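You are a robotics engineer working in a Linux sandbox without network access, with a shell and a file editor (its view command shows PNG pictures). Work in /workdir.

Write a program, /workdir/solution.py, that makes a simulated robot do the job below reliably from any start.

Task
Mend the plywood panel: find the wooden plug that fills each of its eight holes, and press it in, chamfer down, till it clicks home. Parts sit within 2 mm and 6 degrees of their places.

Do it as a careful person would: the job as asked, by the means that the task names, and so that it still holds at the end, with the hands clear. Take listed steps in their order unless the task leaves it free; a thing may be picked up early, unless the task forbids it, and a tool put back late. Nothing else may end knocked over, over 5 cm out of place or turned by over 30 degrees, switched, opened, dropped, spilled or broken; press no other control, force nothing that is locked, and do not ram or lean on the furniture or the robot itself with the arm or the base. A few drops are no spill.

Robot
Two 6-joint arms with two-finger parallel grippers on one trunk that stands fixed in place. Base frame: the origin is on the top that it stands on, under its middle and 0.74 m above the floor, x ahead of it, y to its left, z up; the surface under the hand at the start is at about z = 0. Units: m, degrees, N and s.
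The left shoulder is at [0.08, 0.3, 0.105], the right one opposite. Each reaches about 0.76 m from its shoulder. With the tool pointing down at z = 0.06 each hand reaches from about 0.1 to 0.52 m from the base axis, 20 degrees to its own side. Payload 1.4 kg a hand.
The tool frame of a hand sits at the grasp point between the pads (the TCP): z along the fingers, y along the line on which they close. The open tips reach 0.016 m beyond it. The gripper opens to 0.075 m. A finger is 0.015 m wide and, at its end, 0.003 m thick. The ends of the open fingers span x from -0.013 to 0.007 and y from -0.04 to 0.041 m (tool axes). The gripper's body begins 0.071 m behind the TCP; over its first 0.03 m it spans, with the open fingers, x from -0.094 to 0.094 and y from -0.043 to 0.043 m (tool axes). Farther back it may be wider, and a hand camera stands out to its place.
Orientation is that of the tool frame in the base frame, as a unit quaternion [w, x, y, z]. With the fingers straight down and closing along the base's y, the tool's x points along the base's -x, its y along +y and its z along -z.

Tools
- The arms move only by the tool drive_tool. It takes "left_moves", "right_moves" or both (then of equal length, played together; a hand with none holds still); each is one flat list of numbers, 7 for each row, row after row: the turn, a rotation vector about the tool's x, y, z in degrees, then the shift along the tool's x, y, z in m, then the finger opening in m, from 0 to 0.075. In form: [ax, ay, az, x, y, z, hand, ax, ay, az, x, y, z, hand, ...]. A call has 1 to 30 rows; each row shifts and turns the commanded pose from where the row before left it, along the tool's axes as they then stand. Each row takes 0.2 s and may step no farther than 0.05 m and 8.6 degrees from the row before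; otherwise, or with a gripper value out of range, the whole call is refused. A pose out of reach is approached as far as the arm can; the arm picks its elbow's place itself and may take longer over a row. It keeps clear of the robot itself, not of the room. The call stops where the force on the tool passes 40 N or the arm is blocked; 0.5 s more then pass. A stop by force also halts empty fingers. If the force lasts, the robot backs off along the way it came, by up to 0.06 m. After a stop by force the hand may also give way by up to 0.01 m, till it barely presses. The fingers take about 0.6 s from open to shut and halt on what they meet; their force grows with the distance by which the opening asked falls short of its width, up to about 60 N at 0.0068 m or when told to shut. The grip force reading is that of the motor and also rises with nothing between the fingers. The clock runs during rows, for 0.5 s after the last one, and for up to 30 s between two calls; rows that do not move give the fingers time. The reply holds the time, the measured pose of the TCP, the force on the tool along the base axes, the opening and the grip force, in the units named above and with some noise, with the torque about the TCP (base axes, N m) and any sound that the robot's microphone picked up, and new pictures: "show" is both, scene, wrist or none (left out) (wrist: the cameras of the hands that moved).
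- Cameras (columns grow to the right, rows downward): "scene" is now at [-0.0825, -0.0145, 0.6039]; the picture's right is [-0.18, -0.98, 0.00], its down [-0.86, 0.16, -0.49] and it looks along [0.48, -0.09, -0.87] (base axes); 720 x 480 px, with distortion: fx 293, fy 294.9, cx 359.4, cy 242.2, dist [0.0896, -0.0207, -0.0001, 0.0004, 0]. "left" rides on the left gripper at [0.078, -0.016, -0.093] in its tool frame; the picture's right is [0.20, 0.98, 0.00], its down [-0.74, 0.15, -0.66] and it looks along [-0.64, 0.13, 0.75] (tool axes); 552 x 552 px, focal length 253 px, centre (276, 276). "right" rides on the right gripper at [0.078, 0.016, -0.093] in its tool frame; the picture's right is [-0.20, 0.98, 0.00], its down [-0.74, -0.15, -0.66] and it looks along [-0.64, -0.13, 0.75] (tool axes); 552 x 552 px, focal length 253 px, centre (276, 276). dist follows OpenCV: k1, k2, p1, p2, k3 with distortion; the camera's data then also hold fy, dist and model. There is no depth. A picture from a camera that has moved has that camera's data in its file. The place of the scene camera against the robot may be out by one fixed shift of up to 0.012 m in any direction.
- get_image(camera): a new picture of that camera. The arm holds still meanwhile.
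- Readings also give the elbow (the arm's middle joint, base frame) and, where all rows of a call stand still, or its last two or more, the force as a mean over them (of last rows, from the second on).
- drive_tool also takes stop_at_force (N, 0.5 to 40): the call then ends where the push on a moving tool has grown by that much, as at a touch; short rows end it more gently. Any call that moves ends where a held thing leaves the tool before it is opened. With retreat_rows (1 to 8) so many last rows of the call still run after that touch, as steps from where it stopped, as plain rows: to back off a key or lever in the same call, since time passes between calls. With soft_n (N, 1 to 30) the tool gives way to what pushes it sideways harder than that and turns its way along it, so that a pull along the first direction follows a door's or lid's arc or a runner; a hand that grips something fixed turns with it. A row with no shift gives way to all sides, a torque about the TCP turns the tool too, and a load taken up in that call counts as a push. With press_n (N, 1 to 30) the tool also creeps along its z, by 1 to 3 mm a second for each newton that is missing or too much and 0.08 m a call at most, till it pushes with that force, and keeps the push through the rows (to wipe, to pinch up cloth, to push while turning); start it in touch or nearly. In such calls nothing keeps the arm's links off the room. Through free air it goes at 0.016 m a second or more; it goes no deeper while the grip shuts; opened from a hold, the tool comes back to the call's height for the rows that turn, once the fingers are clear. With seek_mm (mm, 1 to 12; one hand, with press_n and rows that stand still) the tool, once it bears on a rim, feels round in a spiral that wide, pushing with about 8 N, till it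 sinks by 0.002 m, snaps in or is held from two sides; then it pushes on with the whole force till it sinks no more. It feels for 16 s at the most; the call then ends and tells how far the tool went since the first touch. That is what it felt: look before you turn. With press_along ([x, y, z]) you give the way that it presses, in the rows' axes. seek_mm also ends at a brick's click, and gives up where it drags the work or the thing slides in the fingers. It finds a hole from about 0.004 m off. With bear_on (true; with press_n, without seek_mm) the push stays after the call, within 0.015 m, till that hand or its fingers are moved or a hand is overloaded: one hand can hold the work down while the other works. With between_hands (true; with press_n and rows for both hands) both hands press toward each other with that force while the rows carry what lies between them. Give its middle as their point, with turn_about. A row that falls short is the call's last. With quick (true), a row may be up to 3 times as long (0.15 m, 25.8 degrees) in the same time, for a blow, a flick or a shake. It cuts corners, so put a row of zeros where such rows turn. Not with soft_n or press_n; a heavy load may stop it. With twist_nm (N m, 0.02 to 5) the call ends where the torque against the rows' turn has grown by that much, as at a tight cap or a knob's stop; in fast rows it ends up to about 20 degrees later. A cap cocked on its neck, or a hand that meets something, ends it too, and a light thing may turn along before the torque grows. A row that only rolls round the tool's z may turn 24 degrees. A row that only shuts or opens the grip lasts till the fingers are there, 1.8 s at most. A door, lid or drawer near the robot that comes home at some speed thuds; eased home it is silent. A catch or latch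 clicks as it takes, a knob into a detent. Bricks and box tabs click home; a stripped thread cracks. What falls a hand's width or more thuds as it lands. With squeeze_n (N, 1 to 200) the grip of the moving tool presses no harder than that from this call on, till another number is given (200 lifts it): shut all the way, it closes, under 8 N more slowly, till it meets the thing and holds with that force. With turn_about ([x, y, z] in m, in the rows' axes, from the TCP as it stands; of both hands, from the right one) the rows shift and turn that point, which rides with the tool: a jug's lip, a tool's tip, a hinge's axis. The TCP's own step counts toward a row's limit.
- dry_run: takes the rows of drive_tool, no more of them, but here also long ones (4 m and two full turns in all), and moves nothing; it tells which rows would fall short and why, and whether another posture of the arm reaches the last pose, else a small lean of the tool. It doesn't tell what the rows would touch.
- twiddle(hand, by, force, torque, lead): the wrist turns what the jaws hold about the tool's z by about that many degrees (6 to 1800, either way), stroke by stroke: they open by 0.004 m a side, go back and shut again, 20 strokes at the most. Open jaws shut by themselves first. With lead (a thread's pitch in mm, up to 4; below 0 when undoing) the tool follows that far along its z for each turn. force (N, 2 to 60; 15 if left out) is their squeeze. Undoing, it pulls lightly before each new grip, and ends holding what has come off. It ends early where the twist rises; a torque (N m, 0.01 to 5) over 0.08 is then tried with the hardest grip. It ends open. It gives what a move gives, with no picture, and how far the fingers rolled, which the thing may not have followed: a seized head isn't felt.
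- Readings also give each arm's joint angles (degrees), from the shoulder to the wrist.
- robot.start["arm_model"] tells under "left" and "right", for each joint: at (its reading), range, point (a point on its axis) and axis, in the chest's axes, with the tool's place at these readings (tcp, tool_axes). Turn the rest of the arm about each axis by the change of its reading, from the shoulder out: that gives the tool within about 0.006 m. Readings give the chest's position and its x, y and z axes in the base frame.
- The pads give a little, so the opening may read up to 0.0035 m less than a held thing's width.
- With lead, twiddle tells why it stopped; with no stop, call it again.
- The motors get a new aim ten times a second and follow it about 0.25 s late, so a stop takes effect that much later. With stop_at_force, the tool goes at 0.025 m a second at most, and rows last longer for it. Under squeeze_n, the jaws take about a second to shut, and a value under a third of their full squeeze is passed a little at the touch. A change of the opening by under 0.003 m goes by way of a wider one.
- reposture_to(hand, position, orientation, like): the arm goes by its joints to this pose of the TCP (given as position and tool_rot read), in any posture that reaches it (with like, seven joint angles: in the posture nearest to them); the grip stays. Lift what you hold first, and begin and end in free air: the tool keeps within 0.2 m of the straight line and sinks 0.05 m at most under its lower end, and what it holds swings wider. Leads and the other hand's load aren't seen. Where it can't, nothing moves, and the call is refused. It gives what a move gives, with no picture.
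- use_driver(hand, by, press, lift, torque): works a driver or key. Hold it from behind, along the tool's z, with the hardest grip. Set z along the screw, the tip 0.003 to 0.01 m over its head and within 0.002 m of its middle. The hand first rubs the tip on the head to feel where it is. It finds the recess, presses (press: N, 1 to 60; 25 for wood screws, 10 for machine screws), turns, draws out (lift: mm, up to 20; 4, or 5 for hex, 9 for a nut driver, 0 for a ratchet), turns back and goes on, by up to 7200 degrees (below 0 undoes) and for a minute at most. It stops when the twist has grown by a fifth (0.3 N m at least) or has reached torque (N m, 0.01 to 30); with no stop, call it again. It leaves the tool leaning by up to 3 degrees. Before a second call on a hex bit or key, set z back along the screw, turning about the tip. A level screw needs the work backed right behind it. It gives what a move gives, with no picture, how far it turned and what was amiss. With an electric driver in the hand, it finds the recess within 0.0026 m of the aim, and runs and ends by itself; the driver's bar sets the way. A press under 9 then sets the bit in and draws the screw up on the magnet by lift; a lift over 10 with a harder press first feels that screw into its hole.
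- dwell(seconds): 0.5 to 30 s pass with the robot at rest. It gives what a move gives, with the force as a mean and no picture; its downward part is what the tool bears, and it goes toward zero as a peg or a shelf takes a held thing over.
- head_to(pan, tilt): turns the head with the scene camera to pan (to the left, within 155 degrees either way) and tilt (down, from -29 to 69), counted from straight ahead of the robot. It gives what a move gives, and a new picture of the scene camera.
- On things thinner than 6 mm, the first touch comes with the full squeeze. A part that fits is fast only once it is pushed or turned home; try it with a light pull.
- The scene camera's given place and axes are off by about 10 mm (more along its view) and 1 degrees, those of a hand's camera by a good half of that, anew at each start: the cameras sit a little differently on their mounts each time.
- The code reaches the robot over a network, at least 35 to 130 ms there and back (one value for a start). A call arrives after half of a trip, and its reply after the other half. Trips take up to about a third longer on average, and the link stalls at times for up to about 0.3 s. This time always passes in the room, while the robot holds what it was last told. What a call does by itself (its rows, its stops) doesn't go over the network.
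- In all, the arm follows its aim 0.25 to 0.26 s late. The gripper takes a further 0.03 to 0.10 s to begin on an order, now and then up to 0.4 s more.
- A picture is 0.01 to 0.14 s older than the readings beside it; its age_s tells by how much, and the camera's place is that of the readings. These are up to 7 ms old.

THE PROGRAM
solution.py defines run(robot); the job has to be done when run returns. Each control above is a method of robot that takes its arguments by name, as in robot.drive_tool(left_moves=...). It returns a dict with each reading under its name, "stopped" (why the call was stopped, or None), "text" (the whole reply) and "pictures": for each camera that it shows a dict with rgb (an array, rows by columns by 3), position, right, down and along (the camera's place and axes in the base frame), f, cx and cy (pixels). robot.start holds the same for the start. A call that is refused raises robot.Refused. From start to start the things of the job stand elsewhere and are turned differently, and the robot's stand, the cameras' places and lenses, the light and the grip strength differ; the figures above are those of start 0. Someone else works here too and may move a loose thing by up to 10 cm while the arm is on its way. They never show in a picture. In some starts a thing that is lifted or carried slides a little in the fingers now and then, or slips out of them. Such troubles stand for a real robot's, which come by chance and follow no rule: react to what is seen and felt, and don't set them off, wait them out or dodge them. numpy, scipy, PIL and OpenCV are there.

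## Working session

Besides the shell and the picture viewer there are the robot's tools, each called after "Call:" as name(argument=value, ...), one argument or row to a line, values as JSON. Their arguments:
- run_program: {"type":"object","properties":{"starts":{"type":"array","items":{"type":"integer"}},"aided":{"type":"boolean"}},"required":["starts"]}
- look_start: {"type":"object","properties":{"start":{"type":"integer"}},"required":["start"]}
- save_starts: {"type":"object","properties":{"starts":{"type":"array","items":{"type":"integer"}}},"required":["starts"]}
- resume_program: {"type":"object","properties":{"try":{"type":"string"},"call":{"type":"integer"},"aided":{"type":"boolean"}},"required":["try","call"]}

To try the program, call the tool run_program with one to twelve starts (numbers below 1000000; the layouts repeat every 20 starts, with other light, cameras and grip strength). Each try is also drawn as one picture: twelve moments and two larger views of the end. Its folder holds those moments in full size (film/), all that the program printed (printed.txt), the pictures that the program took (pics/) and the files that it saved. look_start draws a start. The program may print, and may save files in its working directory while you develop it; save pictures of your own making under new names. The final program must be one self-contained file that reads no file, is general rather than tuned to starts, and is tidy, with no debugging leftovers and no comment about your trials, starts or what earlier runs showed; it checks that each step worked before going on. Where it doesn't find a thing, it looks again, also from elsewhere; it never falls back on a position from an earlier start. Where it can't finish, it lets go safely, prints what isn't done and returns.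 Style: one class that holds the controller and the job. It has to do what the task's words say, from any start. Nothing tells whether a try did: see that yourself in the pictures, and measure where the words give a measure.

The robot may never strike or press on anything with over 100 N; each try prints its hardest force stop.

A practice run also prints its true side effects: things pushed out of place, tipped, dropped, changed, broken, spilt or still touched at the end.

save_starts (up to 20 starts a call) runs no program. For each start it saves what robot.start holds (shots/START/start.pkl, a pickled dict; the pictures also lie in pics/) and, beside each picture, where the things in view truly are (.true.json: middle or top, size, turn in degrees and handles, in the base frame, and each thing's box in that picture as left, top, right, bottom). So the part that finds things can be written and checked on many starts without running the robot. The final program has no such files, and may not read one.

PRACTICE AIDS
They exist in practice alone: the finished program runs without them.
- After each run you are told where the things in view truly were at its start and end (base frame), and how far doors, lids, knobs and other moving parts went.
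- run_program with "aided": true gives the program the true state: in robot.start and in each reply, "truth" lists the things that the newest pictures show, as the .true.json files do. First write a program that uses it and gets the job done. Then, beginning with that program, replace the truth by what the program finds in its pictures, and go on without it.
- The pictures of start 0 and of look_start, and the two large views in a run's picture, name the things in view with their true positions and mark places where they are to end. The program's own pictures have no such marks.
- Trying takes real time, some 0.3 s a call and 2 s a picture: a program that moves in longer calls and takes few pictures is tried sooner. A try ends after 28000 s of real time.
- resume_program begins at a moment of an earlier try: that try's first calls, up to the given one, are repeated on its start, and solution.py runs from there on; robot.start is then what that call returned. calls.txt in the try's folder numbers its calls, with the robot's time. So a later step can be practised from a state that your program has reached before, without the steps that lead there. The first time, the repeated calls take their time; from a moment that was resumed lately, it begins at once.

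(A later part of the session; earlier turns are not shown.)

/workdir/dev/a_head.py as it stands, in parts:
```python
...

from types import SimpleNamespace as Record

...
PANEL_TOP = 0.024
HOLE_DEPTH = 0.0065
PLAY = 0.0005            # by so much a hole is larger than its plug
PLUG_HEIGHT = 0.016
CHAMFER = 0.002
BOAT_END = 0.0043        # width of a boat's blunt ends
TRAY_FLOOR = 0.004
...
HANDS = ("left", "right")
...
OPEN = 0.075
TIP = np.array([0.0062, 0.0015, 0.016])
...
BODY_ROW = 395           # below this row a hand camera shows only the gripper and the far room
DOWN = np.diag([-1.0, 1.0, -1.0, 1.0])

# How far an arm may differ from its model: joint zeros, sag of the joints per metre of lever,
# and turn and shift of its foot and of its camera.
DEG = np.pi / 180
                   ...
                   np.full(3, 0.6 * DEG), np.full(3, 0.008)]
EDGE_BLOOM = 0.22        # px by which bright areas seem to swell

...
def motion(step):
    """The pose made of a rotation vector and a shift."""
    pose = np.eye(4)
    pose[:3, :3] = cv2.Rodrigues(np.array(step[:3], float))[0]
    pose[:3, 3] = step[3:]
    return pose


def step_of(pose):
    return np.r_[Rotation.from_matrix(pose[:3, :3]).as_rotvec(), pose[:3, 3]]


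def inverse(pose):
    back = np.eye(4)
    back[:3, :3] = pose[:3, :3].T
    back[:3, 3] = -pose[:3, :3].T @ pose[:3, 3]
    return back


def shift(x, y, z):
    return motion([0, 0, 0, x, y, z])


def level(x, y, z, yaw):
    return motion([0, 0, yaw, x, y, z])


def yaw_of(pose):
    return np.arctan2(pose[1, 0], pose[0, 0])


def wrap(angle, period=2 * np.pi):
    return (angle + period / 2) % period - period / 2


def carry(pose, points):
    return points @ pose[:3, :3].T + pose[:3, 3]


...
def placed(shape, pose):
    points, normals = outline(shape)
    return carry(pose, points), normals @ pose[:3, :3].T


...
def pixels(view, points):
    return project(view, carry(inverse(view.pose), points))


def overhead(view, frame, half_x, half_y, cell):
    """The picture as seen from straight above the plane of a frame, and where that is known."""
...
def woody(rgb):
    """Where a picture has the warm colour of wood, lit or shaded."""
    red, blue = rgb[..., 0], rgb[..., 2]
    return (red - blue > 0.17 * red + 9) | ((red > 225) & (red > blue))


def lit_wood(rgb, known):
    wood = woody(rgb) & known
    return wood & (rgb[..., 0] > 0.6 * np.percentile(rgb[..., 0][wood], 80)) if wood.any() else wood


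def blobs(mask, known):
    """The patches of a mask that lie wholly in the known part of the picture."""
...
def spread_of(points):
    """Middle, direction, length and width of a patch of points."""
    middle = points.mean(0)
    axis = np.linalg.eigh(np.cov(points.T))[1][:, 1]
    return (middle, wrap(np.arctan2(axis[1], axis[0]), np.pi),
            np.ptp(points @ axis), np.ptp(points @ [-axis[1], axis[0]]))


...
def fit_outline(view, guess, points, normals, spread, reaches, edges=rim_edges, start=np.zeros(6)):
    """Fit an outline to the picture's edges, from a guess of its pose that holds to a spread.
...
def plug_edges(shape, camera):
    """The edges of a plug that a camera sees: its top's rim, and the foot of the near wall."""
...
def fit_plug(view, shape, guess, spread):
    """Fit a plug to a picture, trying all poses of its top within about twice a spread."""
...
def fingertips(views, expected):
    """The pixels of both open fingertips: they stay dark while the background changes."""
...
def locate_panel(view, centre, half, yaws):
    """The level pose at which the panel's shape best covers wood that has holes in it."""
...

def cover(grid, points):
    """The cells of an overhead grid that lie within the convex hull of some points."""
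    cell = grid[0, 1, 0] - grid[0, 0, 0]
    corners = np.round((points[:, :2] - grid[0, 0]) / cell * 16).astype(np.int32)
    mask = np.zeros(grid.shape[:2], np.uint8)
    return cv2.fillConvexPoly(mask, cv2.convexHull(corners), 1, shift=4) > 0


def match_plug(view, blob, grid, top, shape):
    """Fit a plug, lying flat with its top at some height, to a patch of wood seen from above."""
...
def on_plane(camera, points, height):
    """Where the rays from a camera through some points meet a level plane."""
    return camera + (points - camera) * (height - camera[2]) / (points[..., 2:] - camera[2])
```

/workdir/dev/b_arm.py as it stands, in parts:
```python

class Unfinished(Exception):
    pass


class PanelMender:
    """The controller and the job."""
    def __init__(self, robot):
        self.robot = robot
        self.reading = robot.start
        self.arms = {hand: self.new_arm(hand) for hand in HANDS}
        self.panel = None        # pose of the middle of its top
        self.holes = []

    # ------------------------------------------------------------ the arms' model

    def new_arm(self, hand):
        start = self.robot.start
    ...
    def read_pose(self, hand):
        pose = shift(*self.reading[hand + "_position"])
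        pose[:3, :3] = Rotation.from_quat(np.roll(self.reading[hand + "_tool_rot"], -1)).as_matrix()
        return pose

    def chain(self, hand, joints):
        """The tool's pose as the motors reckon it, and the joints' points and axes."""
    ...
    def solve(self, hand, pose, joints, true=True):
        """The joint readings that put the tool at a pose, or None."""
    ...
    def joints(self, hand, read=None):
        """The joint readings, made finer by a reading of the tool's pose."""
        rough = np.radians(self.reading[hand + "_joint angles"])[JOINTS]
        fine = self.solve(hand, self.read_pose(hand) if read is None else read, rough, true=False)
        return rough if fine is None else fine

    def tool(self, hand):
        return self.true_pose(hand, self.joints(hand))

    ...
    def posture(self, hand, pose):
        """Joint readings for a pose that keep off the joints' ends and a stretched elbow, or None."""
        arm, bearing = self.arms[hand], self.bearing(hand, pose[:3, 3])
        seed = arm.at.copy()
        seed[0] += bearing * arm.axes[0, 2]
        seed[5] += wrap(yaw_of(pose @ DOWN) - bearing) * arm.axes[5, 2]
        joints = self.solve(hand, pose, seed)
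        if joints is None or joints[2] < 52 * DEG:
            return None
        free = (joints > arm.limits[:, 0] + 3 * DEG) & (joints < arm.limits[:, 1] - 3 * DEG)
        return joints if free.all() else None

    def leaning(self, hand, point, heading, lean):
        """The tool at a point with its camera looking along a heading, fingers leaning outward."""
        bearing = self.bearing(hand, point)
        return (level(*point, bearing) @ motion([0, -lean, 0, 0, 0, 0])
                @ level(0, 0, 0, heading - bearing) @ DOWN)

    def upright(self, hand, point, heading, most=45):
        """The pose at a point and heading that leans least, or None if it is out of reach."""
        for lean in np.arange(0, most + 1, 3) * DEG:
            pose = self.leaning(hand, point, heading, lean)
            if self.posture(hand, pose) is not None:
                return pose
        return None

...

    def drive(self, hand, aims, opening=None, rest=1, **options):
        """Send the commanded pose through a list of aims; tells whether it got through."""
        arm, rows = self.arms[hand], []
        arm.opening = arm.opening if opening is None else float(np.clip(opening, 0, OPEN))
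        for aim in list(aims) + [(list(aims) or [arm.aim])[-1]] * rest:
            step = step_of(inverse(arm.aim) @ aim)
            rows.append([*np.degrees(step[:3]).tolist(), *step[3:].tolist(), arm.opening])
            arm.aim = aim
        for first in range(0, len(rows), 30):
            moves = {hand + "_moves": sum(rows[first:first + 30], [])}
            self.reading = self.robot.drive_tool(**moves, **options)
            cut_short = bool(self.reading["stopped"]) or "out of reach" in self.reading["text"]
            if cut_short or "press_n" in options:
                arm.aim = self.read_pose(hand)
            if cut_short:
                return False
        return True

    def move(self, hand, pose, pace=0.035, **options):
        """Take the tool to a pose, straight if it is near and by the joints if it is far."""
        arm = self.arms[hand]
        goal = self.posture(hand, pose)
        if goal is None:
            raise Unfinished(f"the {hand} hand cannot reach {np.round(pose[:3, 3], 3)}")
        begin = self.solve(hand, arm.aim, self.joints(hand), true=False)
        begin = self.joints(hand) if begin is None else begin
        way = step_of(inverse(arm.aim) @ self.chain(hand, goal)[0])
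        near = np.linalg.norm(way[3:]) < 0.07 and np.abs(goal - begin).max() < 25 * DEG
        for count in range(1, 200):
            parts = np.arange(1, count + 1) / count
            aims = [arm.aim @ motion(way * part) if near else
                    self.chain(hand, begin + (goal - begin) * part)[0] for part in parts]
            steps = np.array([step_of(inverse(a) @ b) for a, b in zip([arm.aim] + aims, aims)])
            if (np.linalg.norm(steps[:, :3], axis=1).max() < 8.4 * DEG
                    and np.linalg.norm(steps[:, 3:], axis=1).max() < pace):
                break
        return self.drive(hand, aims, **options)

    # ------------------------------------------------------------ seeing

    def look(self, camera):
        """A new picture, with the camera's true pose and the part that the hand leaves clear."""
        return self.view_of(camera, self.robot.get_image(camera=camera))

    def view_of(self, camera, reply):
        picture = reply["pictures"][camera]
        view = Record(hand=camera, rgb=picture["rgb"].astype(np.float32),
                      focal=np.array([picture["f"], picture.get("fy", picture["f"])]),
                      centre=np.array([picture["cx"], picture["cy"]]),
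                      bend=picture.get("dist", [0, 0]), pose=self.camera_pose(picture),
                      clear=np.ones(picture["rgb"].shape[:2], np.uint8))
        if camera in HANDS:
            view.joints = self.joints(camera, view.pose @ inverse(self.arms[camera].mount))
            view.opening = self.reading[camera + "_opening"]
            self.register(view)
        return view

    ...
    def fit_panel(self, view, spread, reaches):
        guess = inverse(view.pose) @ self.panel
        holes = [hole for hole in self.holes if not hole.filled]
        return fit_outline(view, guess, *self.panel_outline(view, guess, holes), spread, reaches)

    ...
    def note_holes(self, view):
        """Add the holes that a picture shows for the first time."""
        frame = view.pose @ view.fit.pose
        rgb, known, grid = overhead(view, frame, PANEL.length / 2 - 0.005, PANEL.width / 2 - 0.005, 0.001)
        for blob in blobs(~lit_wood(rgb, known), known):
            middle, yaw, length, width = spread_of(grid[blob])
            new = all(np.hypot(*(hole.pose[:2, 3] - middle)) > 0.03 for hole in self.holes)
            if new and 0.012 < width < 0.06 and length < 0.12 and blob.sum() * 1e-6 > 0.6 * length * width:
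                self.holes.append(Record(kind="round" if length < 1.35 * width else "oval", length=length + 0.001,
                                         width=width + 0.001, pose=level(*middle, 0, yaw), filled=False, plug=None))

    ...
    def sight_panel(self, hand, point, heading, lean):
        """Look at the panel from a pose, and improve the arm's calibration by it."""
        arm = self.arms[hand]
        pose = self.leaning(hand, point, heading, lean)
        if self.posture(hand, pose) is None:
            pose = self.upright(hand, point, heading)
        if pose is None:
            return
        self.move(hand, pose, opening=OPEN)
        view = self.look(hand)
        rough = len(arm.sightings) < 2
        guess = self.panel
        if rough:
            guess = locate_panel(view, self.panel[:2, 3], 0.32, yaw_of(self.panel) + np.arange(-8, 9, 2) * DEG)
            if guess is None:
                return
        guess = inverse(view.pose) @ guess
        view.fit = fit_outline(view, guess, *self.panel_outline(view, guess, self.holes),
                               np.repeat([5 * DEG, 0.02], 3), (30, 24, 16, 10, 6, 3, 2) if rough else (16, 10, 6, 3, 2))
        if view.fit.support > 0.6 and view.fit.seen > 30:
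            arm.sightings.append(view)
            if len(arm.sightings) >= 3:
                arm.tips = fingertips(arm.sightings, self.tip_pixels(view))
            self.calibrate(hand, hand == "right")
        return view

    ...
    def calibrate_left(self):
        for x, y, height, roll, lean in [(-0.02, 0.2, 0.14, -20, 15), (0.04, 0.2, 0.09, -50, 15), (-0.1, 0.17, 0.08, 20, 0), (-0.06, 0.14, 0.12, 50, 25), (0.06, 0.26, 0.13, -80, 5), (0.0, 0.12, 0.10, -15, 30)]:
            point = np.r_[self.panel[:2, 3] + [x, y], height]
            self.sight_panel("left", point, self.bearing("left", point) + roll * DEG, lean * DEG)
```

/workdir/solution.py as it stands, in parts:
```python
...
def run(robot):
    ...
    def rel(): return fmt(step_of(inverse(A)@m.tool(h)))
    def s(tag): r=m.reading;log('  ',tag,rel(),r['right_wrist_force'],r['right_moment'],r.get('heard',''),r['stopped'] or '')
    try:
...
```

View /workdir/start0/pics/000_scene.png

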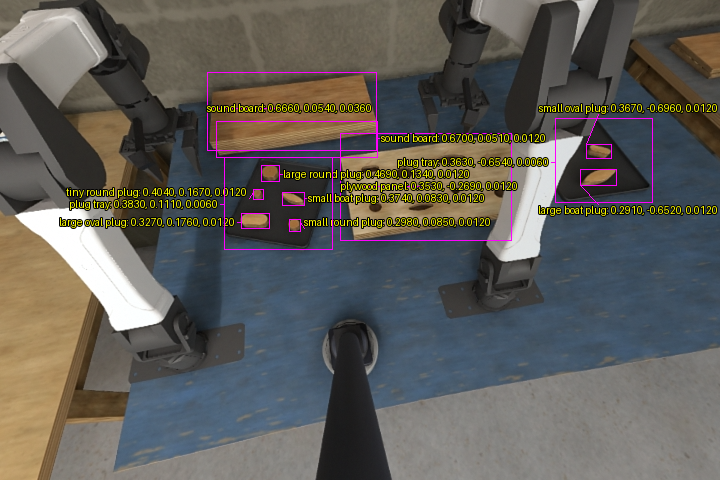

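```bash
cd /workdir && python - <<'E'
s=open('dev/a_head.py').read()
s=s.replace('''PLAY = 0.0005            # by so much a hole is larger than its plug''','''PLAY = 0.001             # by so much a hole looks larger than its plug''')
s=s.replace("CHAMFER = 0.002\n","CHAMFER = 0.0024\n")
s=s.replace("from types import","import re\nfrom itertools import product\nfrom types import")
s=s.replace("DOWN = np.diag([-1.0, 1.0, -1.0, 1.0])\n","DOWN = np.diag([-1.0, 1.0, -1.0, 1.0])\nBITE = 0.0065            # how far the fingertips reach down a plug's side\nTRAVEL = 0.075           # height of the tool at which a held plug clears the table's things\n")
s=s.replace('''def lit_wood(''','''def bluish(rgb):
    """Where a picture has the colour of the table."""
    return rgb[..., 2] - rgb[..., 0] > 0.16 * (rgb[..., 2] + rgb[..., 0]) + 2


def lit_wood(''')
open('dev/a_head.py','w').write(s)
s=open('dev/b_arm.py').read()
s=s.replace('''class Unfinished(Exception):
    pass


''','').replace('Unfinished','RuntimeError')
s=s.replace("        self.holes = []\n","""        self.holes = []
        self.working = None      # the hand that is out over the table
        self.held = None         # the plug in that hand
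        self.fast = False        # whether the last plug was heard to click home
""")
s=s.replace('''        arm, bearing = self.arms[hand], self.bearing(hand, pose[:3, 3])
        seed''','''        arm, bearing = self.arms[hand], self.bearing(hand, pose[:3, 3])
        body = carry(pose, np.linspace([-0.06, 0, -0.09], [0.07, 0, -0.09], 6))[:, :2]
        if np.hypot(*body.T).min() < 0.085 or np.hypot(*(body - arm.points[0, :2]).T).min() < 0.11:
            return None
        seed''')
s=s.replace('''"""Joint readings for a pose that keep off the joints' ends and a stretched elbow, or None."""''','''"""Joint readings for a pose, off the robot's body, the joints' ends and a stretched elbow."""''')
s=s.replace('''            cut_short = bool(self.reading["stopped"]) or "out of reach" in self.reading["text"]
            if cut_short or "press_n" in options:
                arm.aim = self.read_pose(hand)
            if cut_short:
                return False
''','''            for sound in re.findall("snap|click|pop", str(self.reading.get("heard"))):
                self.fast = sound != "pop"
            if self.reading["stopped"] or "out of reach" in self.reading["text"]:
                arm.aim = self.read_pose(hand)
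                return False
''')
s=s.replace('''    def drive(self, hand, aims, opening=None, rest=1, **options):''','''    def drive(self, hand, aims, opening=None, rest=1):''').replace("drive_tool(**moves, **options)","drive_tool(**moves)")
a=s.index("    def move(");b=s.index("    # ------------------------------------------------------------ seeing")
s=s[:a]+'''    def move(self, hand, pose, pace=0.035, opening=None):
        """Take the tool to a pose, straight if it is near and by the joints if it is far."""
        arm = self.arms[hand]
        goal = None if pose is None else self.posture(hand, pose)
        if goal is None:
            raise RuntimeError(f"a place is out of the {hand} hand's reach")
        begin = self.solve(hand, arm.aim, self.joints(hand), true=False)
        begin = self.joints(hand) if begin is None else begin
        end = self.chain(hand, goal)[0]
        way = step_of(inverse(arm.aim) @ end)
        near = np.linalg.norm(way[3:]) < 0.07 and np.abs(goal - begin).max() < 25 * DEG
        for count in range(1, 200):
            parts = np.arange(1, count + 1) / count
            aims = [arm.aim @ motion(way * part) if near else
                    self.chain(hand, begin + (goal - begin) * part)[0] for part in parts]
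            for aim, part in zip(aims, parts):
                aim[2, 3] = arm.aim[2, 3] + part * (end[2, 3] - arm.aim[2, 3])
            steps = np.array([step_of(inverse(a) @ b) for a, b in zip([arm.aim] + aims, aims)])
            if (np.linalg.norm(steps[:, :3], axis=1).max() < 8.4 * DEG
                    and np.linalg.norm(steps[:, 3:], axis=1).max() < pace):
                break
        arrived = self.drive(hand, aims, opening)
        self.check_hold(hand)
        if not arrived:
            raise RuntimeError(f"the {hand} hand was stopped: {self.reading['stopped']}")

    def settle(self, hand, pose, within, tries=4):
        """Trim the command until the tool, which trails it, has come to a pose."""
        goal = self.chain(hand, self.solve(hand, pose, self.joints(hand)))[0]
        for _ in range(tries):
            miss = step_of(inverse(self.read_pose(hand)) @ goal)
            if np.linalg.norm(miss[3:]) < within and np.linalg.norm(miss[:3]) < 0.6 * DEG:
                break
            trim = np.clip(0.85 * miss, -np.repeat([3 * DEG, 0.006], 3), np.repeat([3 * DEG, 0.006], 3))
            self.drive(hand, [self.arms[hand].aim @ motion(trim)], rest=0)

    def rise(self, hand, height=TRAVEL):
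        """Lift the tool straight up, and draw it in a little if it is at the end of its reach."""
        here = self.tool(hand)
        if here[2, 3] < height - 0.008:
            inward = np.r_[self.arms[hand].points[0, :2] - here[:2, 3], 0]
            for part in np.arange(0, 0.2, 0.01):
                pose = shift(*(part * inward + [0, 0, height - here[2, 3]])) @ here
                if self.posture(hand, pose) is not None:
                    return self.move(hand, pose, pace=0.015)
            self.drive(hand, [shift(0, 0, z) @ self.arms[hand].aim for z in (0.015, 0.03, 0.045)])

    def travel(self, hand, pose, opening=None):
        """Go to a pose above the table's things, with the other hand out of the way."""
        if self.working not in (None, hand):
            self.park(self.working)
        self.working = hand
        self.rise(hand)
        self.move(hand, pose, opening=opening)
        arm, read = self.arms[hand], self.read_pose(hand)
        drift = step_of(inverse(arm.aim) @ read)
        if np.linalg.norm(drift[:3]) > 1.5 * DEG:
            arm.aim = read
        elif np.linalg.norm(drift[3:]) > 0.004:
            arm.aim = shift(*(read - arm.aim)[:3, 3]) @ arm.aim

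    def park(self, hand):
        foot = self.arms[hand].points[0]
        point = np.array([foot[0] + 0.28, 1.45 * foot[1], 0.13])
        self.rise(hand)
        self.move(hand, self.upright(hand, point, self.bearing(hand, point)))

'''+s[b:]
s=s.replace("        self.move(hand, pose, opening=OPEN)\n        view = self.look(hand)\n        rough","        self.travel(hand, pose, OPEN)\n        view = self.look(hand)\n        rough")
s=s.replace("filled=False, plug=None))","filled=False, plug=None, last=None, tries=0))")
open('dev/b_arm.py','w').write(s)
E
cat > dev/c_job.py <<'E'

    # ------------------------------------------------------------ finding the plugs

    @staticmethod
    def plug_of(hole):
        return Record(kind=hole.kind, length=hole.length - PLAY, width=hole.width - PLAY)

    def name_of(self, hole):
        return f"{hole.kind} hole of {hole.length * 1000:.0f} by {hole.width * 1000:.0f} mm"

    def spot_plugs(self, view):
        """Tell for each plug on a tray or the table which hole it fills, and note where it lies."""
        centre = view.pose[:2, 3] + 0.08 * view.pose[:2, 2]
        rgb, known, grid = overhead(view, level(*centre, TRAY_FLOOR + PLUG_HEIGHT, 0), 0.24, 0.24, 0.001)
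        grid = np.dstack([grid + centre, np.full(known.shape, TRAY_FLOOR + PLUG_HEIGHT)])
        wood = cv2.morphologyEx(woody(rgb).astype(np.uint8), cv2.MORPH_OPEN, np.ones((3, 3), np.uint8))
        spotted = []
        for blob in blobs(wood & known, known):
            if not 250 < blob.sum() < 4500:
                continue
            around = cv2.dilate(blob.astype(np.uint8), np.ones((15, 15), np.uint8)) > blob
            top = PLUG_HEIGHT + (0 if bluish(rgb[around]).mean() > 0.4 else TRAY_FLOOR)
            plane = on_plane(view.pose[:3, 3], grid, top)[..., :2]
            middle, _, length, width = spread_of(plane[blob])
            if np.linalg.norm(middle - view.pose[:2, 3]) > 2 * (view.pose[2, 3] - top):
                continue
            matches = [(match_plug(view, blob, plane, top, self.plug_of(hole)), hole) for hole in self.holes
                       if not hole.filled and -0.006 < length - hole.length < 0.03 and -0.006 < width - hole.width < 0.03]
            matches.sort(key=lambda pair: pair[0].misfit - 0.3 * pair[0].support)
            self.trace('blob', np.round(middle, 3), [(round(h.length * 1e3), round(a.misfit, 2), round(a.support, 2), round(a.pose[2, 3] * 1e3, 1)) for a, h in matches[:2]])
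            if matches and matches[0][0].misfit < 0.22 and matches[0][0].support > 0.55:
                match, hole = matches[0]
                for other in self.holes:
                    if other.plug is not None and np.linalg.norm((other.plug - match.pose)[:2, 3]) < 0.012:
                        other.plug = None
                hole.plug, hole.last = match.pose, match.pose[:2, 3]
                spotted.append(hole)
        return spotted

    def hints(self):
        """The places of small patches of wood that the scene camera shows, the clearest first."""
        rgb, known, grid = overhead(self.look("scene"), level(0.36, -0.25, PLUG_HEIGHT, 0), 0.28, 0.7, 0.002)
        patches = [blob for blob in blobs(woody(rgb) & known, known) if 35 < blob.sum() < 1200]
        patches.sort(key=lambda blob: -np.mean(1 - rgb[blob][:, 2] / rgb[blob][:, 0]))
        return [grid[blob].mean(0) + [0.36, -0.25] for blob in patches[:14]]

    def nearer_hand(self, point):
        return min(HANDS, key=lambda hand: np.linalg.norm(point[:2] - self.arms[hand].points[0, :2]))

    def watch(self, hand, point, roll=0):
        """Look down at a place from well above it."""
        if hand == "left" and not self.arms[hand].sightings:
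            self.calibrate_left()
        foot, bearing = self.arms[hand].points[0, :2], self.bearing(hand, point)
        reach = np.clip(np.linalg.norm(point - foot), 0.2, 0.47)
        spot = np.r_[foot + reach * np.array([np.cos(bearing), np.sin(bearing)]), 0.12]
        poses = [self.leaning(hand, spot, bearing + turn, lean * DEG)
                 for turn in (roll, 0, 1.2, -1.2) for lean in (10, 20, 0, 30)]
        self.travel(hand, next((pose for pose in poses if self.posture(hand, pose) is not None), None),
                    None if self.held else OPEN)
        return self.look(hand)

    def search(self, holes, thorough):
        """Look for the plugs of some holes: where last seen, where wood shows, then everywhere."""
        def places():
            for hole, roll in product(holes, (0, 50 * DEG, -50 * DEG)):
                if hole.last is not None:
                    yield hole.last, roll
            seen = []
            for point in self.hints():
                if all(np.linalg.norm(point - other) > 0.03 for other in seen + self.plug_places()):
                    seen.append(point)
                    yield point, 0
            if thorough:
                for y, x in product(np.arange(0.2, -0.85, -0.14), (0.2, 0.33, 0.46)):
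                    yield np.array([x, y]), 30 * DEG

        for point, roll in places():
            self.trace('watch', point, roll)
            self.spot_plugs(self.watch(self.nearer_hand(point), point, roll))
            if all(hole.plug is not None for hole in holes):
                return True
        return False

    def plug_places(self):
        return [hole.plug[:2, 3] for hole in self.holes if hole.plug is not None]

    # ------------------------------------------------------------ picking up and putting down

    def room_for(self, hole, grasp):
        """How far the open fingers would stay from the other plugs."""
        others = [placed(self.plug_of(other), other.plug)[0] for other in self.holes
                  if other is not hole and other.plug is not None]
        side = hole.width / 2 + 0.01
        tips = carry(grasp, np.array(list(product((-0.01, 0.006), (-side, side), [TIP[2]]))))
        return min([np.linalg.norm((rim[:, None] - tips)[..., :2], axis=2).min() for rim in others], default=1)

    def plan_grasp(self, hole):
        """The hand and pose that take a plug with the least lean and twist.

        Only an upright grasp by the right hand is direct, that is, fit to put the plug in its hole.
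        """
        point, plans = hole.plug[:3, 3] - [0, 0, BITE], []
        for hand in {"right", self.nearer_hand(point)}:
            bearing = self.bearing(hand, point)
            if hole.kind == "round":
                headings = [(bearing + roll * DEG, 0) for roll in range(-100, 101, 20)]
            else:
                headings = [(yaw_of(hole.plug) + (end + twist) * DEG, abs(twist))
                            for end in (0, 180) for twist in (0, 14, -14, 28, -28)]
            for (heading, twist), pitch, aside in product(headings, (0, 10, 19, 28), (0, 10, -10)):
                roll = abs(wrap(heading - bearing)) / DEG
                awkward = (hand == "left") + twist + pitch + 2.5 * abs(aside)
                grasp = (level(*point, heading) @ motion([aside * DEG, -pitch * DEG, 0, 0, 0, 0])
                         @ DOWN @ shift(0, 0, -TIP[2]))
                cramped = max(0, 0.012 - self.room_for(hole, grasp)) * 1000
                if roll < 125:
                    plans.append(Record(hand=hand, grasp=grasp, heading=heading, direct=awkward == 0, twist=twist,
                                        cost=10 * (awkward > 0) + awkward + roll / 40 + cramped))
        for plan in sorted(plans, key=lambda plan: plan.cost):
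            if all(self.posture(plan.hand, shift(0, 0, z) @ plan.grasp) is not None for z in (0.014, -0.002)):
                return plan
        raise RuntimeError(f"the plug for the {self.name_of(hole)} lies out of reach")

    def approach(self, hole):
        """Hover over a plug and look again, till it lies where it is expected; gives the grasp."""
        for _ in range(5):
            if hole.plug is None and not self.search([hole], thorough=True):
                hole.tries += 2
                raise RuntimeError(f"the plug for the {self.name_of(hole)} was not found")
            before, plan = hole.plug, self.plan_grasp(hole)
            if plan.hand == "left" and not self.arms["left"].sightings:
                self.calibrate_left()
            point = carry(plan.grasp, np.array([0, 0, -0.045]))
            self.travel(plan.hand, self.upright(plan.hand, point, plan.heading), OPEN)
            view = self.look(plan.hand)
            if before[2, 3] > PANEL_TOP:
                fit = fit_plug(view, self.plug_of(hole), before, LOOSE)
                self.trace('loose', step_of(inverse(before) @ fit.pose), fit.support)
                hole.plug = fit.pose if fit.support > 0.6 else None
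            elif not any(other is hole for other in self.spot_plugs(view)):
                hole.plug = None
            if hole.plug is not None and np.linalg.norm((hole.plug - before)[:3, 3]) < 0.02:
                final = self.plan_grasp(hole)
                if final.hand == plan.hand and abs(wrap(final.heading - plan.heading)) < 45 * DEG:
                    return final
        raise RuntimeError(f"the plug for the {self.name_of(hole)} could not be placed for sure")

    def pick(self, hole, plan):
        """Grip a plug and lift it, and see how it sits in the fingers."""
        hand, above = plan.hand, shift(0, 0, 0.014) @ plan.grasp
        gap = hole.width + 0.016 + hole.length * np.sin(plan.twist * DEG) / 2
        self.move(hand, above, pace=0.02, opening=gap)
        self.settle(hand, above, 0.0015, 2)
        self.move(hand, plan.grasp, pace=0.008)
        self.settle(hand, plan.grasp, 0.001, 2)
        self.trace('down', step_of(inverse(plan.grasp) @ self.tool(hand)))
        if self.tool(hand)[2, 3] - plan.grasp[2, 3] > 0.003:
            raise RuntimeError("the fingers did not get down beside a plug")
        self.drive(hand, [], opening=0, rest=3)
        self.trace('shut', self.reading[hand + "_opening"], hole.width)
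        if not self.grips(hand, hole):
            self.drive(hand, [], opening=gap, rest=3)
            raise RuntimeError("the fingers missed a plug")
        lying = inverse(self.tool(hand)) @ hole.plug
        pitch = np.arctan2(-lying[0, 2], -lying[2, 2])
        self.held = Record(hole=hole, origin=hole.plug, grip=motion([0, pitch, 0, lying[0, 3], 0, lying[2, 3]]) @ DOWN)
        hole.plug = None
        self.rise(hand, max(TRAVEL, plan.grasp[2, 3] + 0.03))
        self.see_grip(self.look(hand))

    def grips(self, hand, hole):
        return -0.0048 < self.reading[hand + "_opening"] - hole.width < 0.001

    def check_hold(self, hand):
        if self.held and self.reading[hand + "_opening"] < self.held.hole.width / 2:
            self.held.hole.last, self.held = self.tool(hand)[:2, 3], None
            raise RuntimeError("a plug slipped out of the fingers")

    def see_grip(self, view):
        """Measure how the held plug sits: as before, unless the picture shows that it has slid."""
        shape, before = self.plug_of(self.held.hole), view.tool @ self.held.grip
        fit = fit_plug(view, shape, before, SNUG)
        slid = fit_plug(view, shape, before, SLID)
        self.trace('grip', step_of(inverse(before) @ fit.pose), round(fit.support, 2), step_of(inverse(before) @ slid.pose), round(slid.support, 2))
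        if slid.support > fit.support + 0.12:
            fit = slid
        if fit.support > 0.5:
            self.held.grip = inverse(view.tool) @ fit.pose

    def release(self, hand):
        """Ease off, open the fingers and draw them up."""
        hole, plug = self.held.hole, self.tool(hand) @ self.held.grip
        self.drive(hand, [shift(0, 0, -0.001) @ self.read_pose(hand)], rest=2)
        self.held, hole.plug, hole.last = None, plug, plug[:2, 3]
        self.drive(hand, [], opening=hole.width + 0.016, rest=3)
        self.drive(hand, [shift(0, 0, z) @ self.arms[hand].aim for z in (0.007, 0.014)])

    def put_down(self, hand, plug):
        """Set the held plug down at a pose."""
        goal = plug @ inverse(self.held.grip)
        point = carry(goal, np.array([0, 0, -0.01])) + [0, 0, max(0.02, TRAVEL - 0.01 - goal[2, 3])]
        self.travel(hand, self.upright(hand, point, yaw_of(goal @ DOWN)))
        self.move(hand, shift(0, 0, 0.01) @ goal, pace=0.015)
        self.settle(hand, shift(0, 0, 0.01) @ goal, 0.002, 2)
        self.push(hand, 0.014)
        self.release(hand)
        self.rise(hand)

    def free_spots(self, view, hole):
        """Poses on bare table or tray floor, in a picture, with room for a plug and the fingers."""
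        centre, cell = view.pose[:2, 3], 0.003
        rgb, known, grid = overhead(view, level(*centre, 0, 0), 0.27, 0.27, cell)
        rgb = cv2.medianBlur(rgb, 5)
        table = bluish(rgb) & known
        dark = known & ~table & ~woody(rgb) & (rgb[..., 0] < 1.2 * np.median(rgb[..., 2][table]) if table.any() else 120)
        rooms = [(cv2.distanceTransform(np.pad(mask, 1).astype(np.uint8), cv2.DIST_L2, 5)[1:-1, 1:-1] * cell - margin, floor)
                 for mask, margin, floor in ((table, 0.002, 0), (dark, 0.008, TRAY_FLOOR))]
        for (room, floor), yaw in product(rooms, np.arange(0, 180, 30) * DEG):
            end = np.round((hole.length - hole.width) / 2 / cell * np.array([np.sin(yaw), np.cos(yaw)])).astype(int)
            ends = np.minimum(np.roll(room, end, (0, 1)), np.roll(room, -end, (0, 1)))
            spare = np.minimum(room - 0.014, ends - 0.007) - hole.width / 2
            for row, column in zip(*np.nonzero(spare[::3, ::3] > 0)):
                yield (level(*(centre + grid[3 * row, 3 * column]), floor + PLUG_HEIGHT, yaw),
                       spare[3 * row, 3 * column])

    def bring_nearer(self, hand):
        """Set the held plug down where the right hand can take it upright."""
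        hole, foot = self.held.hole, self.arms["right"].points[0, :2]
        bearing = self.bearing("right", self.held.origin[:3, 3])
        for turn, reach in ((0, 0.39), (0.2 * np.sign(bearing), 0.36), (-0.2 * np.sign(bearing), 0.4)):
            point = foot + reach * np.array([np.cos(bearing + turn), np.sin(bearing + turn)])
            spots = []
            for spot, spare in self.free_spots(self.watch(hand, point), hole):
                far = np.linalg.norm(spot[:2, 3] - foot)
                if 0.22 < far < 0.46 and spot[0, 3] > 0.13:
                    way = np.linalg.norm((spot - self.held.origin)[:2, 3])
                    spots.append((2 * max(far - 0.41, 0) + 0.2 * way - 2 * min(spare, 0.012), spot))
            self.trace('spots', len(spots))
            for _, spot in sorted(spots, key=lambda pair: pair[0])[:150]:
                for plug in (spot, spot @ level(0, 0, 0, np.pi)):
                    if self.can_relay(hand, plug):
                        self.trace('relay to', plug[:3, 3], yaw_of(plug) / DEG)
                        return self.put_down(hand, plug)
        raise RuntimeError("there is no free spot for a far plug")

    def can_relay(self, hand, plug):
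        """Whether a hand can set the held plug at a pose, and the right hand take it from there."""
        if self.posture(hand, shift(0, 0, 0.012) @ plug @ inverse(self.held.grip)) is None:
            return False
        bearing = self.bearing("right", plug[:3, 3])
        point = plug[:3, 3] + [0.012 * np.cos(bearing), 0.012 * np.sin(bearing), 0.025]
        return any(self.posture("right", level(*point, yaw_of(plug) + end) @ DOWN) is not None for end in (0, np.pi))

    # ------------------------------------------------------------ pressing a plug home

    def push(self, hand, depth):
        """Lower the command; the soft arm presses with about 0.6 N for each millimetre too far."""
        count = int(np.ceil(depth / 0.0025))
        self.drive(hand, [shift(0, 0, -depth * (k + 1) / count) @ self.arms[hand].aim for k in range(count)], rest=3)

    def seat_of(self, hole, panel, height):
        """The pose of the held plug at some height over its seat, turned so that it suits the arm."""
        seat = panel @ hole.pose @ shift(0, 0, PLUG_HEIGHT - HOLE_DEPTH)
        bearing = self.bearing("right", seat[:3, 3])
        turns = np.arange(0, 360, 30 if hole.kind == "round" else 180) * DEG
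        for turn in sorted(turns, key=lambda turn: abs(wrap(yaw_of(seat) + turn - bearing))):
            turned = seat @ level(0, 0, 0, turn)
            if all(self.posture("right", shift(0, 0, z) @ turned @ inverse(self.held.grip)) is not None for z in (0, 0.03)):
                return shift(0, 0, height) @ turned
        raise RuntimeError(f"the {self.name_of(hole)} lies out of reach")

    def sight_hole(self, hole):
        """Hover over a hole with its plug and measure both; gives the seat."""
        for _ in range(3):
            hover = self.seat_of(hole, self.panel, 0.03)
            self.travel("right", hover @ inverse(self.held.grip))
            view = self.look("right")
            self.see_grip(view)
            rim = placed(hole, view.tool @ self.held.grip)[0]
            corners = np.round(pixels(view, np.r_[rim, rim - [0, 0, PLUG_HEIGHT]])).astype(np.int32)
            cv2.fillConvexPoly(view.clear, cv2.convexHull(corners), 0)
            fit = self.fit_panel(view, np.array([0.2 * DEG, 0.2 * DEG, 0.5 * DEG, 0.003, 0.003, 0.001]), (8, 5, 3, 2))
            panel = view.pose @ fit.pose
            own = fit_outline(view, fit.pose, *placed(hole, hole.pose), np.repeat([0.01 * DEG, 0.0002], 3), (2,))
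            self.trace('panel', step_of(inverse(self.panel @ hole.pose) @ panel @ hole.pose), round(fit.support, 2), fit.seen, round(own.support, 2), own.seen)
            if fit.support > 0.5 and own.support > 0.6:
                self.panel = level(*panel[:2, 3], PANEL_TOP, yaw_of(panel))
                seat = view.pose @ own.pose @ hole.pose @ shift(0, 0, PLUG_HEIGHT - HOLE_DEPTH)
                return seat @ level(0, 0, 0, wrap(yaw_of(hover) - yaw_of(seat)) if hole.kind == "round" else
                                    np.pi * round(wrap(yaw_of(hover) - yaw_of(seat)) / np.pi))
            self.refind_panel()
        raise RuntimeError(f"the {self.name_of(hole)} is not where it was")

    def refind_panel(self):
        """Look for the panel afresh, in case it has been moved."""
        for roll in (0, 50 * DEG, -50 * DEG):
            view = self.watch("right", self.panel[:2, 3], roll)
            before = self.panel
            guess = locate_panel(view, before[:2, 3], 0.36, yaw_of(before) + np.arange(-30, 31, 2) * DEG)
            if guess is not None:
                self.panel = guess
                fit = self.fit_panel(view, np.array([0.3 * DEG, 0.3 * DEG, 3 * DEG, 0.02, 0.02, 0.001]), (24, 16, 10, 6, 3, 2))
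                self.trace('refind', step_of(inverse(before) @ view.pose @ fit.pose), fit.support)
                found = view.pose @ fit.pose
                self.panel = level(*found[:2, 3], PANEL_TOP, yaw_of(found)) if fit.support > 0.5 else before
                if fit.support > 0.5:
                    return

    def feel_round(self, radius):
        """Circle the plug under a light push, so that its chamfer finds the hole."""
        centre = shift(0, 0, -0.006) @ self.read_pose("right")
        aims = [shift(radius * np.cos(a), radius * np.sin(a), 0) @ centre @ level(0, 0, 0, 2 * DEG * np.sin(1.5 * a))
                for a in np.arange(16) * np.pi / 4]
        self.drive("right", aims + [centre], rest=3)

    def insert(self, hole):
        """Put the held plug in its hole and press till it clicks."""
        for _ in range(3):
            seat = self.sight_hole(hole)
            above = shift(0, 0, HOLE_DEPTH + 0.003) @ seat @ inverse(self.held.grip)
            self.move("right", above, pace=0.01)
            self.settle("right", above, 0.0006)
            self.fast = False

            def short():
                self.check_hold("right")
                self.trace('   in', step_of(inverse(seat) @ self.tool("right") @ self.held.grip), self.reading["right_wrist_force"], self.fast)
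                return (self.tool("right") @ self.held.grip - seat)[2, 3]

            short()
            self.push("right", HOLE_DEPTH + 0.009)
            for radius in (0.003, 0.004, 0.005):
                if short() < 0.0015 or self.fast:
                    break
                self.feel_round(radius)
            if short() < 0.0025 and not self.fast:
                self.push("right", 0.009)
            if short() < 0.0025 or self.fast:
                self.release("right")
                if not self.fast:
                    self.press_top(seat)
                hole.filled = self.fast
                hole.plug = None if self.fast else seat
                return self.rise("right")
        raise RuntimeError(f"the plug does not enter the {self.name_of(hole)}")

    def press_top(self, seat):
        """Press a plug that lies in its hole with the shut fingertips."""
        above = shift(0, 0, 0.008) @ seat @ DOWN @ shift(0, 0, -TIP[2])
        self.move("right", shift(0, 0, 0.005) @ above, pace=0.01)
        self.drive("right", [], opening=0, rest=3)
        self.move("right", above)
        self.settle("right", above, 0.001, 2)
        for depth in (0.016, 0.01):
            if not self.fast:
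                self.push("right", depth)
                self.trace('  top', step_of(inverse(above) @ self.tool("right")), self.reading["right_wrist_force"], self.fast)
        self.move("right", above, pace=0.005)

    # ------------------------------------------------------------ the job

    def trace(self, *a):
        pass

    def serve(self, hole):
        """Take a hole's plug home, or nearer if it lies too far for that."""
        plan = self.approach(hole)
        self.trace('plan', plan.hand, plan.direct, plan.cost, hole.plug[:3, 3], yaw_of(hole.plug) / DEG)
        self.pick(hole, plan)
        if plan.direct:
            self.insert(hole)
        else:
            self.bring_nearer(plan.hand)

    def let_go(self):
        """Put back what the hand holds, and lift the hand."""
        hand = self.working
        try:
            if self.held:
                self.put_down(hand, self.held.origin)
            self.rise(hand)
        except (RuntimeError, self.robot.Refused) as trouble:
            print("Trouble in letting go:", trouble)

    def mend(self):
        self.survey()
        self.search(self.holes, thorough=False)
        self.fill_holes()
        for hand in HANDS:
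            self.park(hand)

    def fill_holes(self):
        foot = self.arms["right"].points[0, :2]
        while todo := [hole for hole in self.holes if not hole.filled and hole.tries < 8]:
            hole = min(todo, key=lambda hole: (hole.tries // 4, 1 if hole.last is None else np.linalg.norm(hole.last - foot)))
            hole.tries += 1
            self.trace('=====', self.name_of(hole), hole.tries)
            try:
                self.serve(hole)
            except (RuntimeError, self.robot.Refused) as trouble:
                print("Trying again:", trouble)
                self.trace('TROUBLE', trouble)
                self.let_go()
E
python - <<'E'
s=open('/workdir/dev/a_head.py').read()
s=s.replace("EDGE_BLOOM = 0.22 ",'''# How far a plug may be from its expected pose (turn and shift in its own frame).
SNUG = np.array([0.7 * DEG, 1.2 * DEG, 1.5 * DEG, 0.0015, 0.0007, 0.0007])     # as it was gripped
SLID = np.array([0.7 * DEG, 7 * DEG, 1.5 * DEG, 0.005, 0.0007, 0.003])         # slid in the fingers
LOOSE = np.array([2 * DEG, 3 * DEG, 3 * DEG, 0.003, 0.003, 0.0015])            # let go on the panel

EDGE_BLOOM = 0.22 ''')
s=s.replace('''def cover(grid, points):
    """The cells of an overhead grid that lie within the convex hull of some points."""
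    cell = grid[0, 1, 0] - grid[0, 0, 0]''','''def cover(grid, points):
    """The cells of an overhead grid that lie within the convex hull of some points."""
    cell = grid[0, 1, 0] - grid[0, 0, 0]''')
open('/workdir/dev/a_head.py','w').write(s)
E
cat > dev/dbg.py <<'E'


import pickle, time, traceback, os
np.set_printoptions(precision=4,suppress=True,linewidth=200)
LOG=[]
def log(*a):
    with open('dbg.txt','a') as f: print(*a,file=f)
class Rec:
    def __init__(s,r): s.r=r; s.start=r.start; s.Refused=r.Refused; LOG.append(('start',{},r.start))
    def __getattr__(s,n):
        f=getattr(s.r,n)
        def g(**k):
            r=f(**k); LOG.append((n,k,r))
            if r.get('stopped') or r.get('heard') or 'reach' in r['text']: log(len(LOG)-1,'      >>',r.get('stopped') or '',r.get('heard') or '',[l for l in r['text'].split('\n') if not l.startswith(('left','right','time','chest','head ','heard'))] or '')
            return r
        return g
def slim(m):
    import copy
    d={k:v for k,v in vars(m).items() if k not in('robot','reading')}
    d['arms']={h:copy.copy(a) for h,a in m.arms.items()}
    for a in d['arms'].values(): a.sightings=[None]*len(a.sightings)
    return copy.deepcopy(d)
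STATES={}
def savelog():
    out=[]
    for n,k,r in LOG:
        r=dict(r);r['pictures']={c:{**p,'rgb':cv2.imencode('.png',p['rgb'])[1]} for c,p in r.get('pictures',{}).items()};out.append((n,k,r))
    pickle.dump(out,open('log.pkl','wb'));pickle.dump(STATES,open('states.pkl','wb'))
def fmt(s): return np.round(np.r_[np.degrees(s[:3]),s[3:]*1e3],1)
def plain(x):
    if isinstance(x,np.ndarray): return fmt(x) if x.shape==(6,) else x
    if isinstance(x,(float,np.floating)): return round(float(x),4)
    if isinstance(x,(list,tuple)): return [plain(y) for y in x]
    return x
class Dev(PanelMender):
    def trace(s,*a): log(len(LOG)-1,'%.0fs'%s.reading['time'],*[plain(x) for x in a])
    def look(s,c):
        v=super().look(c);STATES[len(LOG)-1]=slim(s)
        if s.held and 'truth' in LOG[-1][2]:
            log('         truth',[(t['centre'],t['tilt'],t['yaw']) for t in LOG[-1][2]['truth'] if abs(t['size'][0]+0.0005-s.held.hole.length)<0.0015],(v.tool@s.held.grip)[:3,3])
        return v
    def serve(s,hole):
        STATES[len(LOG)-1]=slim(s);return super().serve(hole)
    def survey(s):
        super().survey();s.trace('holes',len(s.arms['right'].sightings),[(k.kind[0],round(k.length*1e3,1),round(k.width*1e3,1)) for k in s.holes])
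def getstate(robot,run,call):
    m=Dev.__new__(Dev);vars(m).update(pickle.load(open(f'/workdir/runs/{run}/states.pkl','rb'))[call]);m.robot=Rec(robot);m.reading=robot.start;return m
def run(robot):
    try: Dev(Rec(robot)).mend()
    except Exception: log(traceback.format_exc())
    savelog()
E
cat > dev/off.py <<'E'
import pickle,sys,types,glob
g={'__name__':'sol'}
exec(compile(''.join(open(f).read() for f in ['dev/a_head.py','dev/b_arm.py']+sorted(glob.glob('dev/c_*.py'))),'sol','exec'),g)
globals().update({k:v for k,v in g.items() if k!='__name__'});G=g
np.set_printoptions(precision=4,suppress=True,linewidth=200)
def fmt(s): return np.round(np.r_[np.degrees(s[:3]),s[3:]*1e3],1)
class Run:
    def __init__(s,name):
        d=glob.glob(f'runs/{name}*')[0];s.L=pickle.load(open(d+'/log.pkl','rb'));s.S=pickle.load(open(d+'/states.pkl','rb'))
    def at(s,i):
        import copy
        m=PanelMender.__new__(PanelMender);vars(m).update(copy.deepcopy(s.S[max(k for k in s.S if k<=i)]))
        m.reading=next(r for n,k,r in s.L[i::-1] if 'time' in r)
        n,k,r=s.L[i];v=None
        if n=='get_image':
            r=dict(r);r['pictures']={c:{**p,'rgb':cv2.imdecode(p['rgb'],1)} for c,p in r['pictures'].items()};v=m.view_of(k['camera'],r)
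        return m,v
    def looks(s): return [i for i,(n,k,r) in enumerate(s.L) if n=='get_image' and k['camera']!='scene']
def crop(v,pose,shape,S=4,H=60,W=45):
    pts,_=plug_edges(shape,(inverse(pose)@v.pose)[:3,3]);uv=pixels(v,carry(pose,pts));c=np.clip(uv.mean(0).astype(int),[W,H],[552-W,552-H])
    im=cv2.resize(v.rgb[c[1]-H:c[1]+H,c[0]-W:c[0]+W],None,fx=S,fy=S,interpolation=cv2.INTER_CUBIC).clip(0,255).astype(np.uint8).copy()
    for u in uv: cv2.circle(im,tuple(np.round((u-c+[W,H]+0.5)*S-0.5).astype(int)),1,(0,255,0),-1)
    return im
def sheet(ims,n,fn='z.png'):
    ims=list(ims);ims+=[np.zeros_like(ims[0])]*(-len(ims)%n)
    cv2.imwrite(fn,np.vstack([np.hstack(ims[i:i+n]) for i in range(0,len(ims),n)])[...,::-1].clip(0,255).astype(np.uint8))
E
cat > mk.sh <<'E'
cd /workdir; cat dev/a_head.py dev/b_arm.py dev/c_*.py dev/dbg.py $1 > solution.py; python -m pyflakes solution.py 2>/dev/null | grep -v redefinition; python -c "import ast;ast.parse(open('solution.py').read())"
E
sh mk.sh
cat > dev/t10.py <<'E'
import sys;sys.path.insert(0,'dev')
from off import *
import json
class FR: pass
nom={'tiny round':('round',20,20),'small round':('round',25,25),'medium round':('round',30,30),'large round':('round',40,40),'small oval':('oval',46,20),'large oval':('oval',62,30),'small boat':('boat',58,18),'large boat':('boat',82,28)}
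for s in range(20):
    r=FR();r.start=pickle.load(open(f'shots/{s}/start.pkl','rb'));m=PanelMender(r)
    T={}
    for c in ('scene','left','right'):
        t=json.load(open(f'shots/{s}/pics/000_{c}.true.json'))
        for x in (t if isinstance(t,list) else t['things']): T[x['name']]=x
    m.look=lambda c:m.view_of('scene',r.start)
    H=m.hints();out=[]
    for n,(k,l,w) in nom.items():
        x=T.get(n+' plug')
        if x: m.holes.append(Record(kind=k,length=l*1e-3+5e-4,width=w*1e-3+5e-4,plug=level(*x['centre'][:2],0.02,x['yaw']*DEG),filled=False))
    for h in m.holes:
        try: p=m.plan_grasp(h);out.append('D' if p.direct else p.hand[0]+'%d'%(p.cost-10))
        except RuntimeError: out.append('XX')
    print(s,out,''.join('p' if min(np.linalg.norm(h-q) for q in m.plug_places())<0.035 else '.' for h in H))
E
python dev/t10.py
```

```text
0 ['l1', 'D', 'l2', 'r26', 'l2', 'l3', 'D'] p.p..ppp.
1 ['D', 'D', 'D', 'l1', 'r27', 'D', 'D', 'D'] pppppppp..
2 ['l1', 'D', 'D', 'l1', 'D', 'l1', 'l2', 'D'] pppppppp
3 ['l1', 'D', 'r19', 'l1', 'r82', 'l2', 'l2', 'r10'] .ppppppp
4 ['l1', 'D', 'D', 'l1', 'r27', 'l1', 'D', 'D'] ppppppp.
5 ['l1', 'D', 'D', 'l2', 'r27', 'l2', 'l2', 'D'] ppppppp
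6 ['l1', 'D', 'D', 'l1', 'r27', 'l1', 'D', 'r10'] pppppppp.p...
7 ['l1', 'D', 'D', 'l1', 'r27', 'l1', 'l2', 'D'] pppppppp......
8 ['l1', 'D', 'D', 'l1', 'r54', 'l2', 'l2', 'r10'] pppppppp..
9 ['l1', 'D', 'D', 'l1', 'r54', 'l2', 'l3', 'r10'] ppppppp..
10 ['l1', 'D', 'D', 'l1', 'r26', 'l2', 'l2', 'D'] .pppppp..p..pp
11 ['l1', 'D', 'D', 'l1', 'D', 'l1', 'l2', 'D'] .pppppppp.....
12 ['l1', 'D', 'D', 'l1', 'r42', 'l2', 'l2', 'r19'] p.ppppppp.....
13 ['l1', 'D', 'D', 'l1', 'r20', 'l1', 'l2', 'r10'] pppppppp
14 ['l1', 'D', 'D', 'l1', 'r27', 'l2', 'l2', 'D'] pppppppp......
15 ['l1', 'D', 'l1', 'r26', 'l1', 'l2', 'D'] p.pppppp.....
16 ['l1', 'D', 'D', 'l1', 'r16', 'l2', 'l2', 'D'] p.ppppppp..
17 ['l1', 'D', 'D', 'l1', 'r19', 'D', 'l1', 'r10'] p.p.pp.p
18 ['l1', 'D', 'D', 'l1', 'r19', 'l1', 'l2', 'r10'] .pppppp.p
19 ['l1', 'D', 'D', 'l1', 'D', 'l2', 'D', 'D'] p.ppppppp
```

Call:
run_program(
  starts=[1],
  aided=true,
)

```text
start 1: the program ran to its end; ended at 2047 s after 1184 calls; force stops 0; side effects: none; picture: runs/013_start1/film.png
truly, at the start (base frame, m): plywood panel middle [0.364, -0.284, 0.012], turned -95.0 degrees; medium round plug middle [0.345, -0.627, 0.012], turned -96.0 degrees; small boat plug middle [0.213, 0.048, 0.012], turned -108.0 degrees; tiny round plug middle [0.218, 0.138, 0.012], turned -94.0 degrees; large oval plug middle [0.141, 0.123, 0.012], turned -86.0 degrees; small oval plug middle [0.339, -0.724, 0.012], turned -131.0 degrees; large round plug middle [0.289, 0.125, 0.012], turned -94.0 degrees; large boat plug middle [0.267, -0.674, 0.012], turned -84.0 degrees; small round plug middle [0.14, 0.028, 0.012], turned -94.0 degrees; plug tray middle [0.214, 0.078, 0.006], turned -94.0 degrees; sound board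 middle [0.666, 0.054, 0.036], turned -90.0 degrees; sound board middle [0.67, 0.051, 0.012], turned -89.0 degrees; plug tray middle [0.339, -0.682, 0.006], turned -96.0 degrees
truly, at the end (base frame, m): plywood panel middle [0.365, -0.284, 0.012], turned -95.0 degrees; medium round plug middle [0.327, -0.122, 0.025], turned 36.0 degrees; small boat plug middle [0.299, -0.226, 0.025], turned -95.0 degrees; tiny round plug middle [0.324, -0.322, 0.025], turned 94.0 degrees; large oval plug middle [0.288, -0.436, 0.025], turned 86.0 degrees; small oval plug middle [0.444, -0.139, 0.029], turned -94.0 degrees; large round plug middle [0.254, 0.053, 0.012], turned -133.0 degrees; large boat plug middle [0.422, -0.345, 0.025], turned -94.0 degrees; small round plug middle [0.385, -0.435, 0.025], turned 156.0 degrees; plug tray middle [0.339, -0.682, 0.006], turned -96.0 degrees; plug tray middle [0.213, 0.078, 0.006], turned -94.0 degrees
Trying again: the plug for the round hole of 26 by 26 mm could not be placed for sure
Trying again: the plug does not enter the boat hole of 83 by 28 mm
Trying again: the plug does not enter the boat hole of 83 by 28 mm
Trying again: the plug does not enter the boat hole of 83 by 28 mm
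Trying again: the plug does not enter the round hole of 40 by 40 mm
Trying again: the plug does not enter the round hole of 40 by 40 mm
Trying again: the plug does not enter the round hole of 40 by 40 mm
Trying again: the plug does not enter the oval hole of 47 by 21 mm
Trying again: the plug does not enter the oval hole of 47 by 21 mm
Trouble in letting go: a place is out of the right hand's reach
Trying again: the plug does not enter the boat hole of 83 by 28 mm
Trying again: the plug does not enter the boat hole of 83 by 28 mm
Trying again: the plug does not enter the round hole of 40 by 40 mm
Trying again: the plug does not enter the round hole of 40 by 40 mm
Trying again: the plug does not enter the round hole of 40 by 40 mm
Trying again: the plug does not enter the round hole of 40 by 40 mm
Trying again: the plug for the oval hole of 47 by 21 mm was not found
Trying again: the plug for the oval hole of 47 by 21 mm was not found
```

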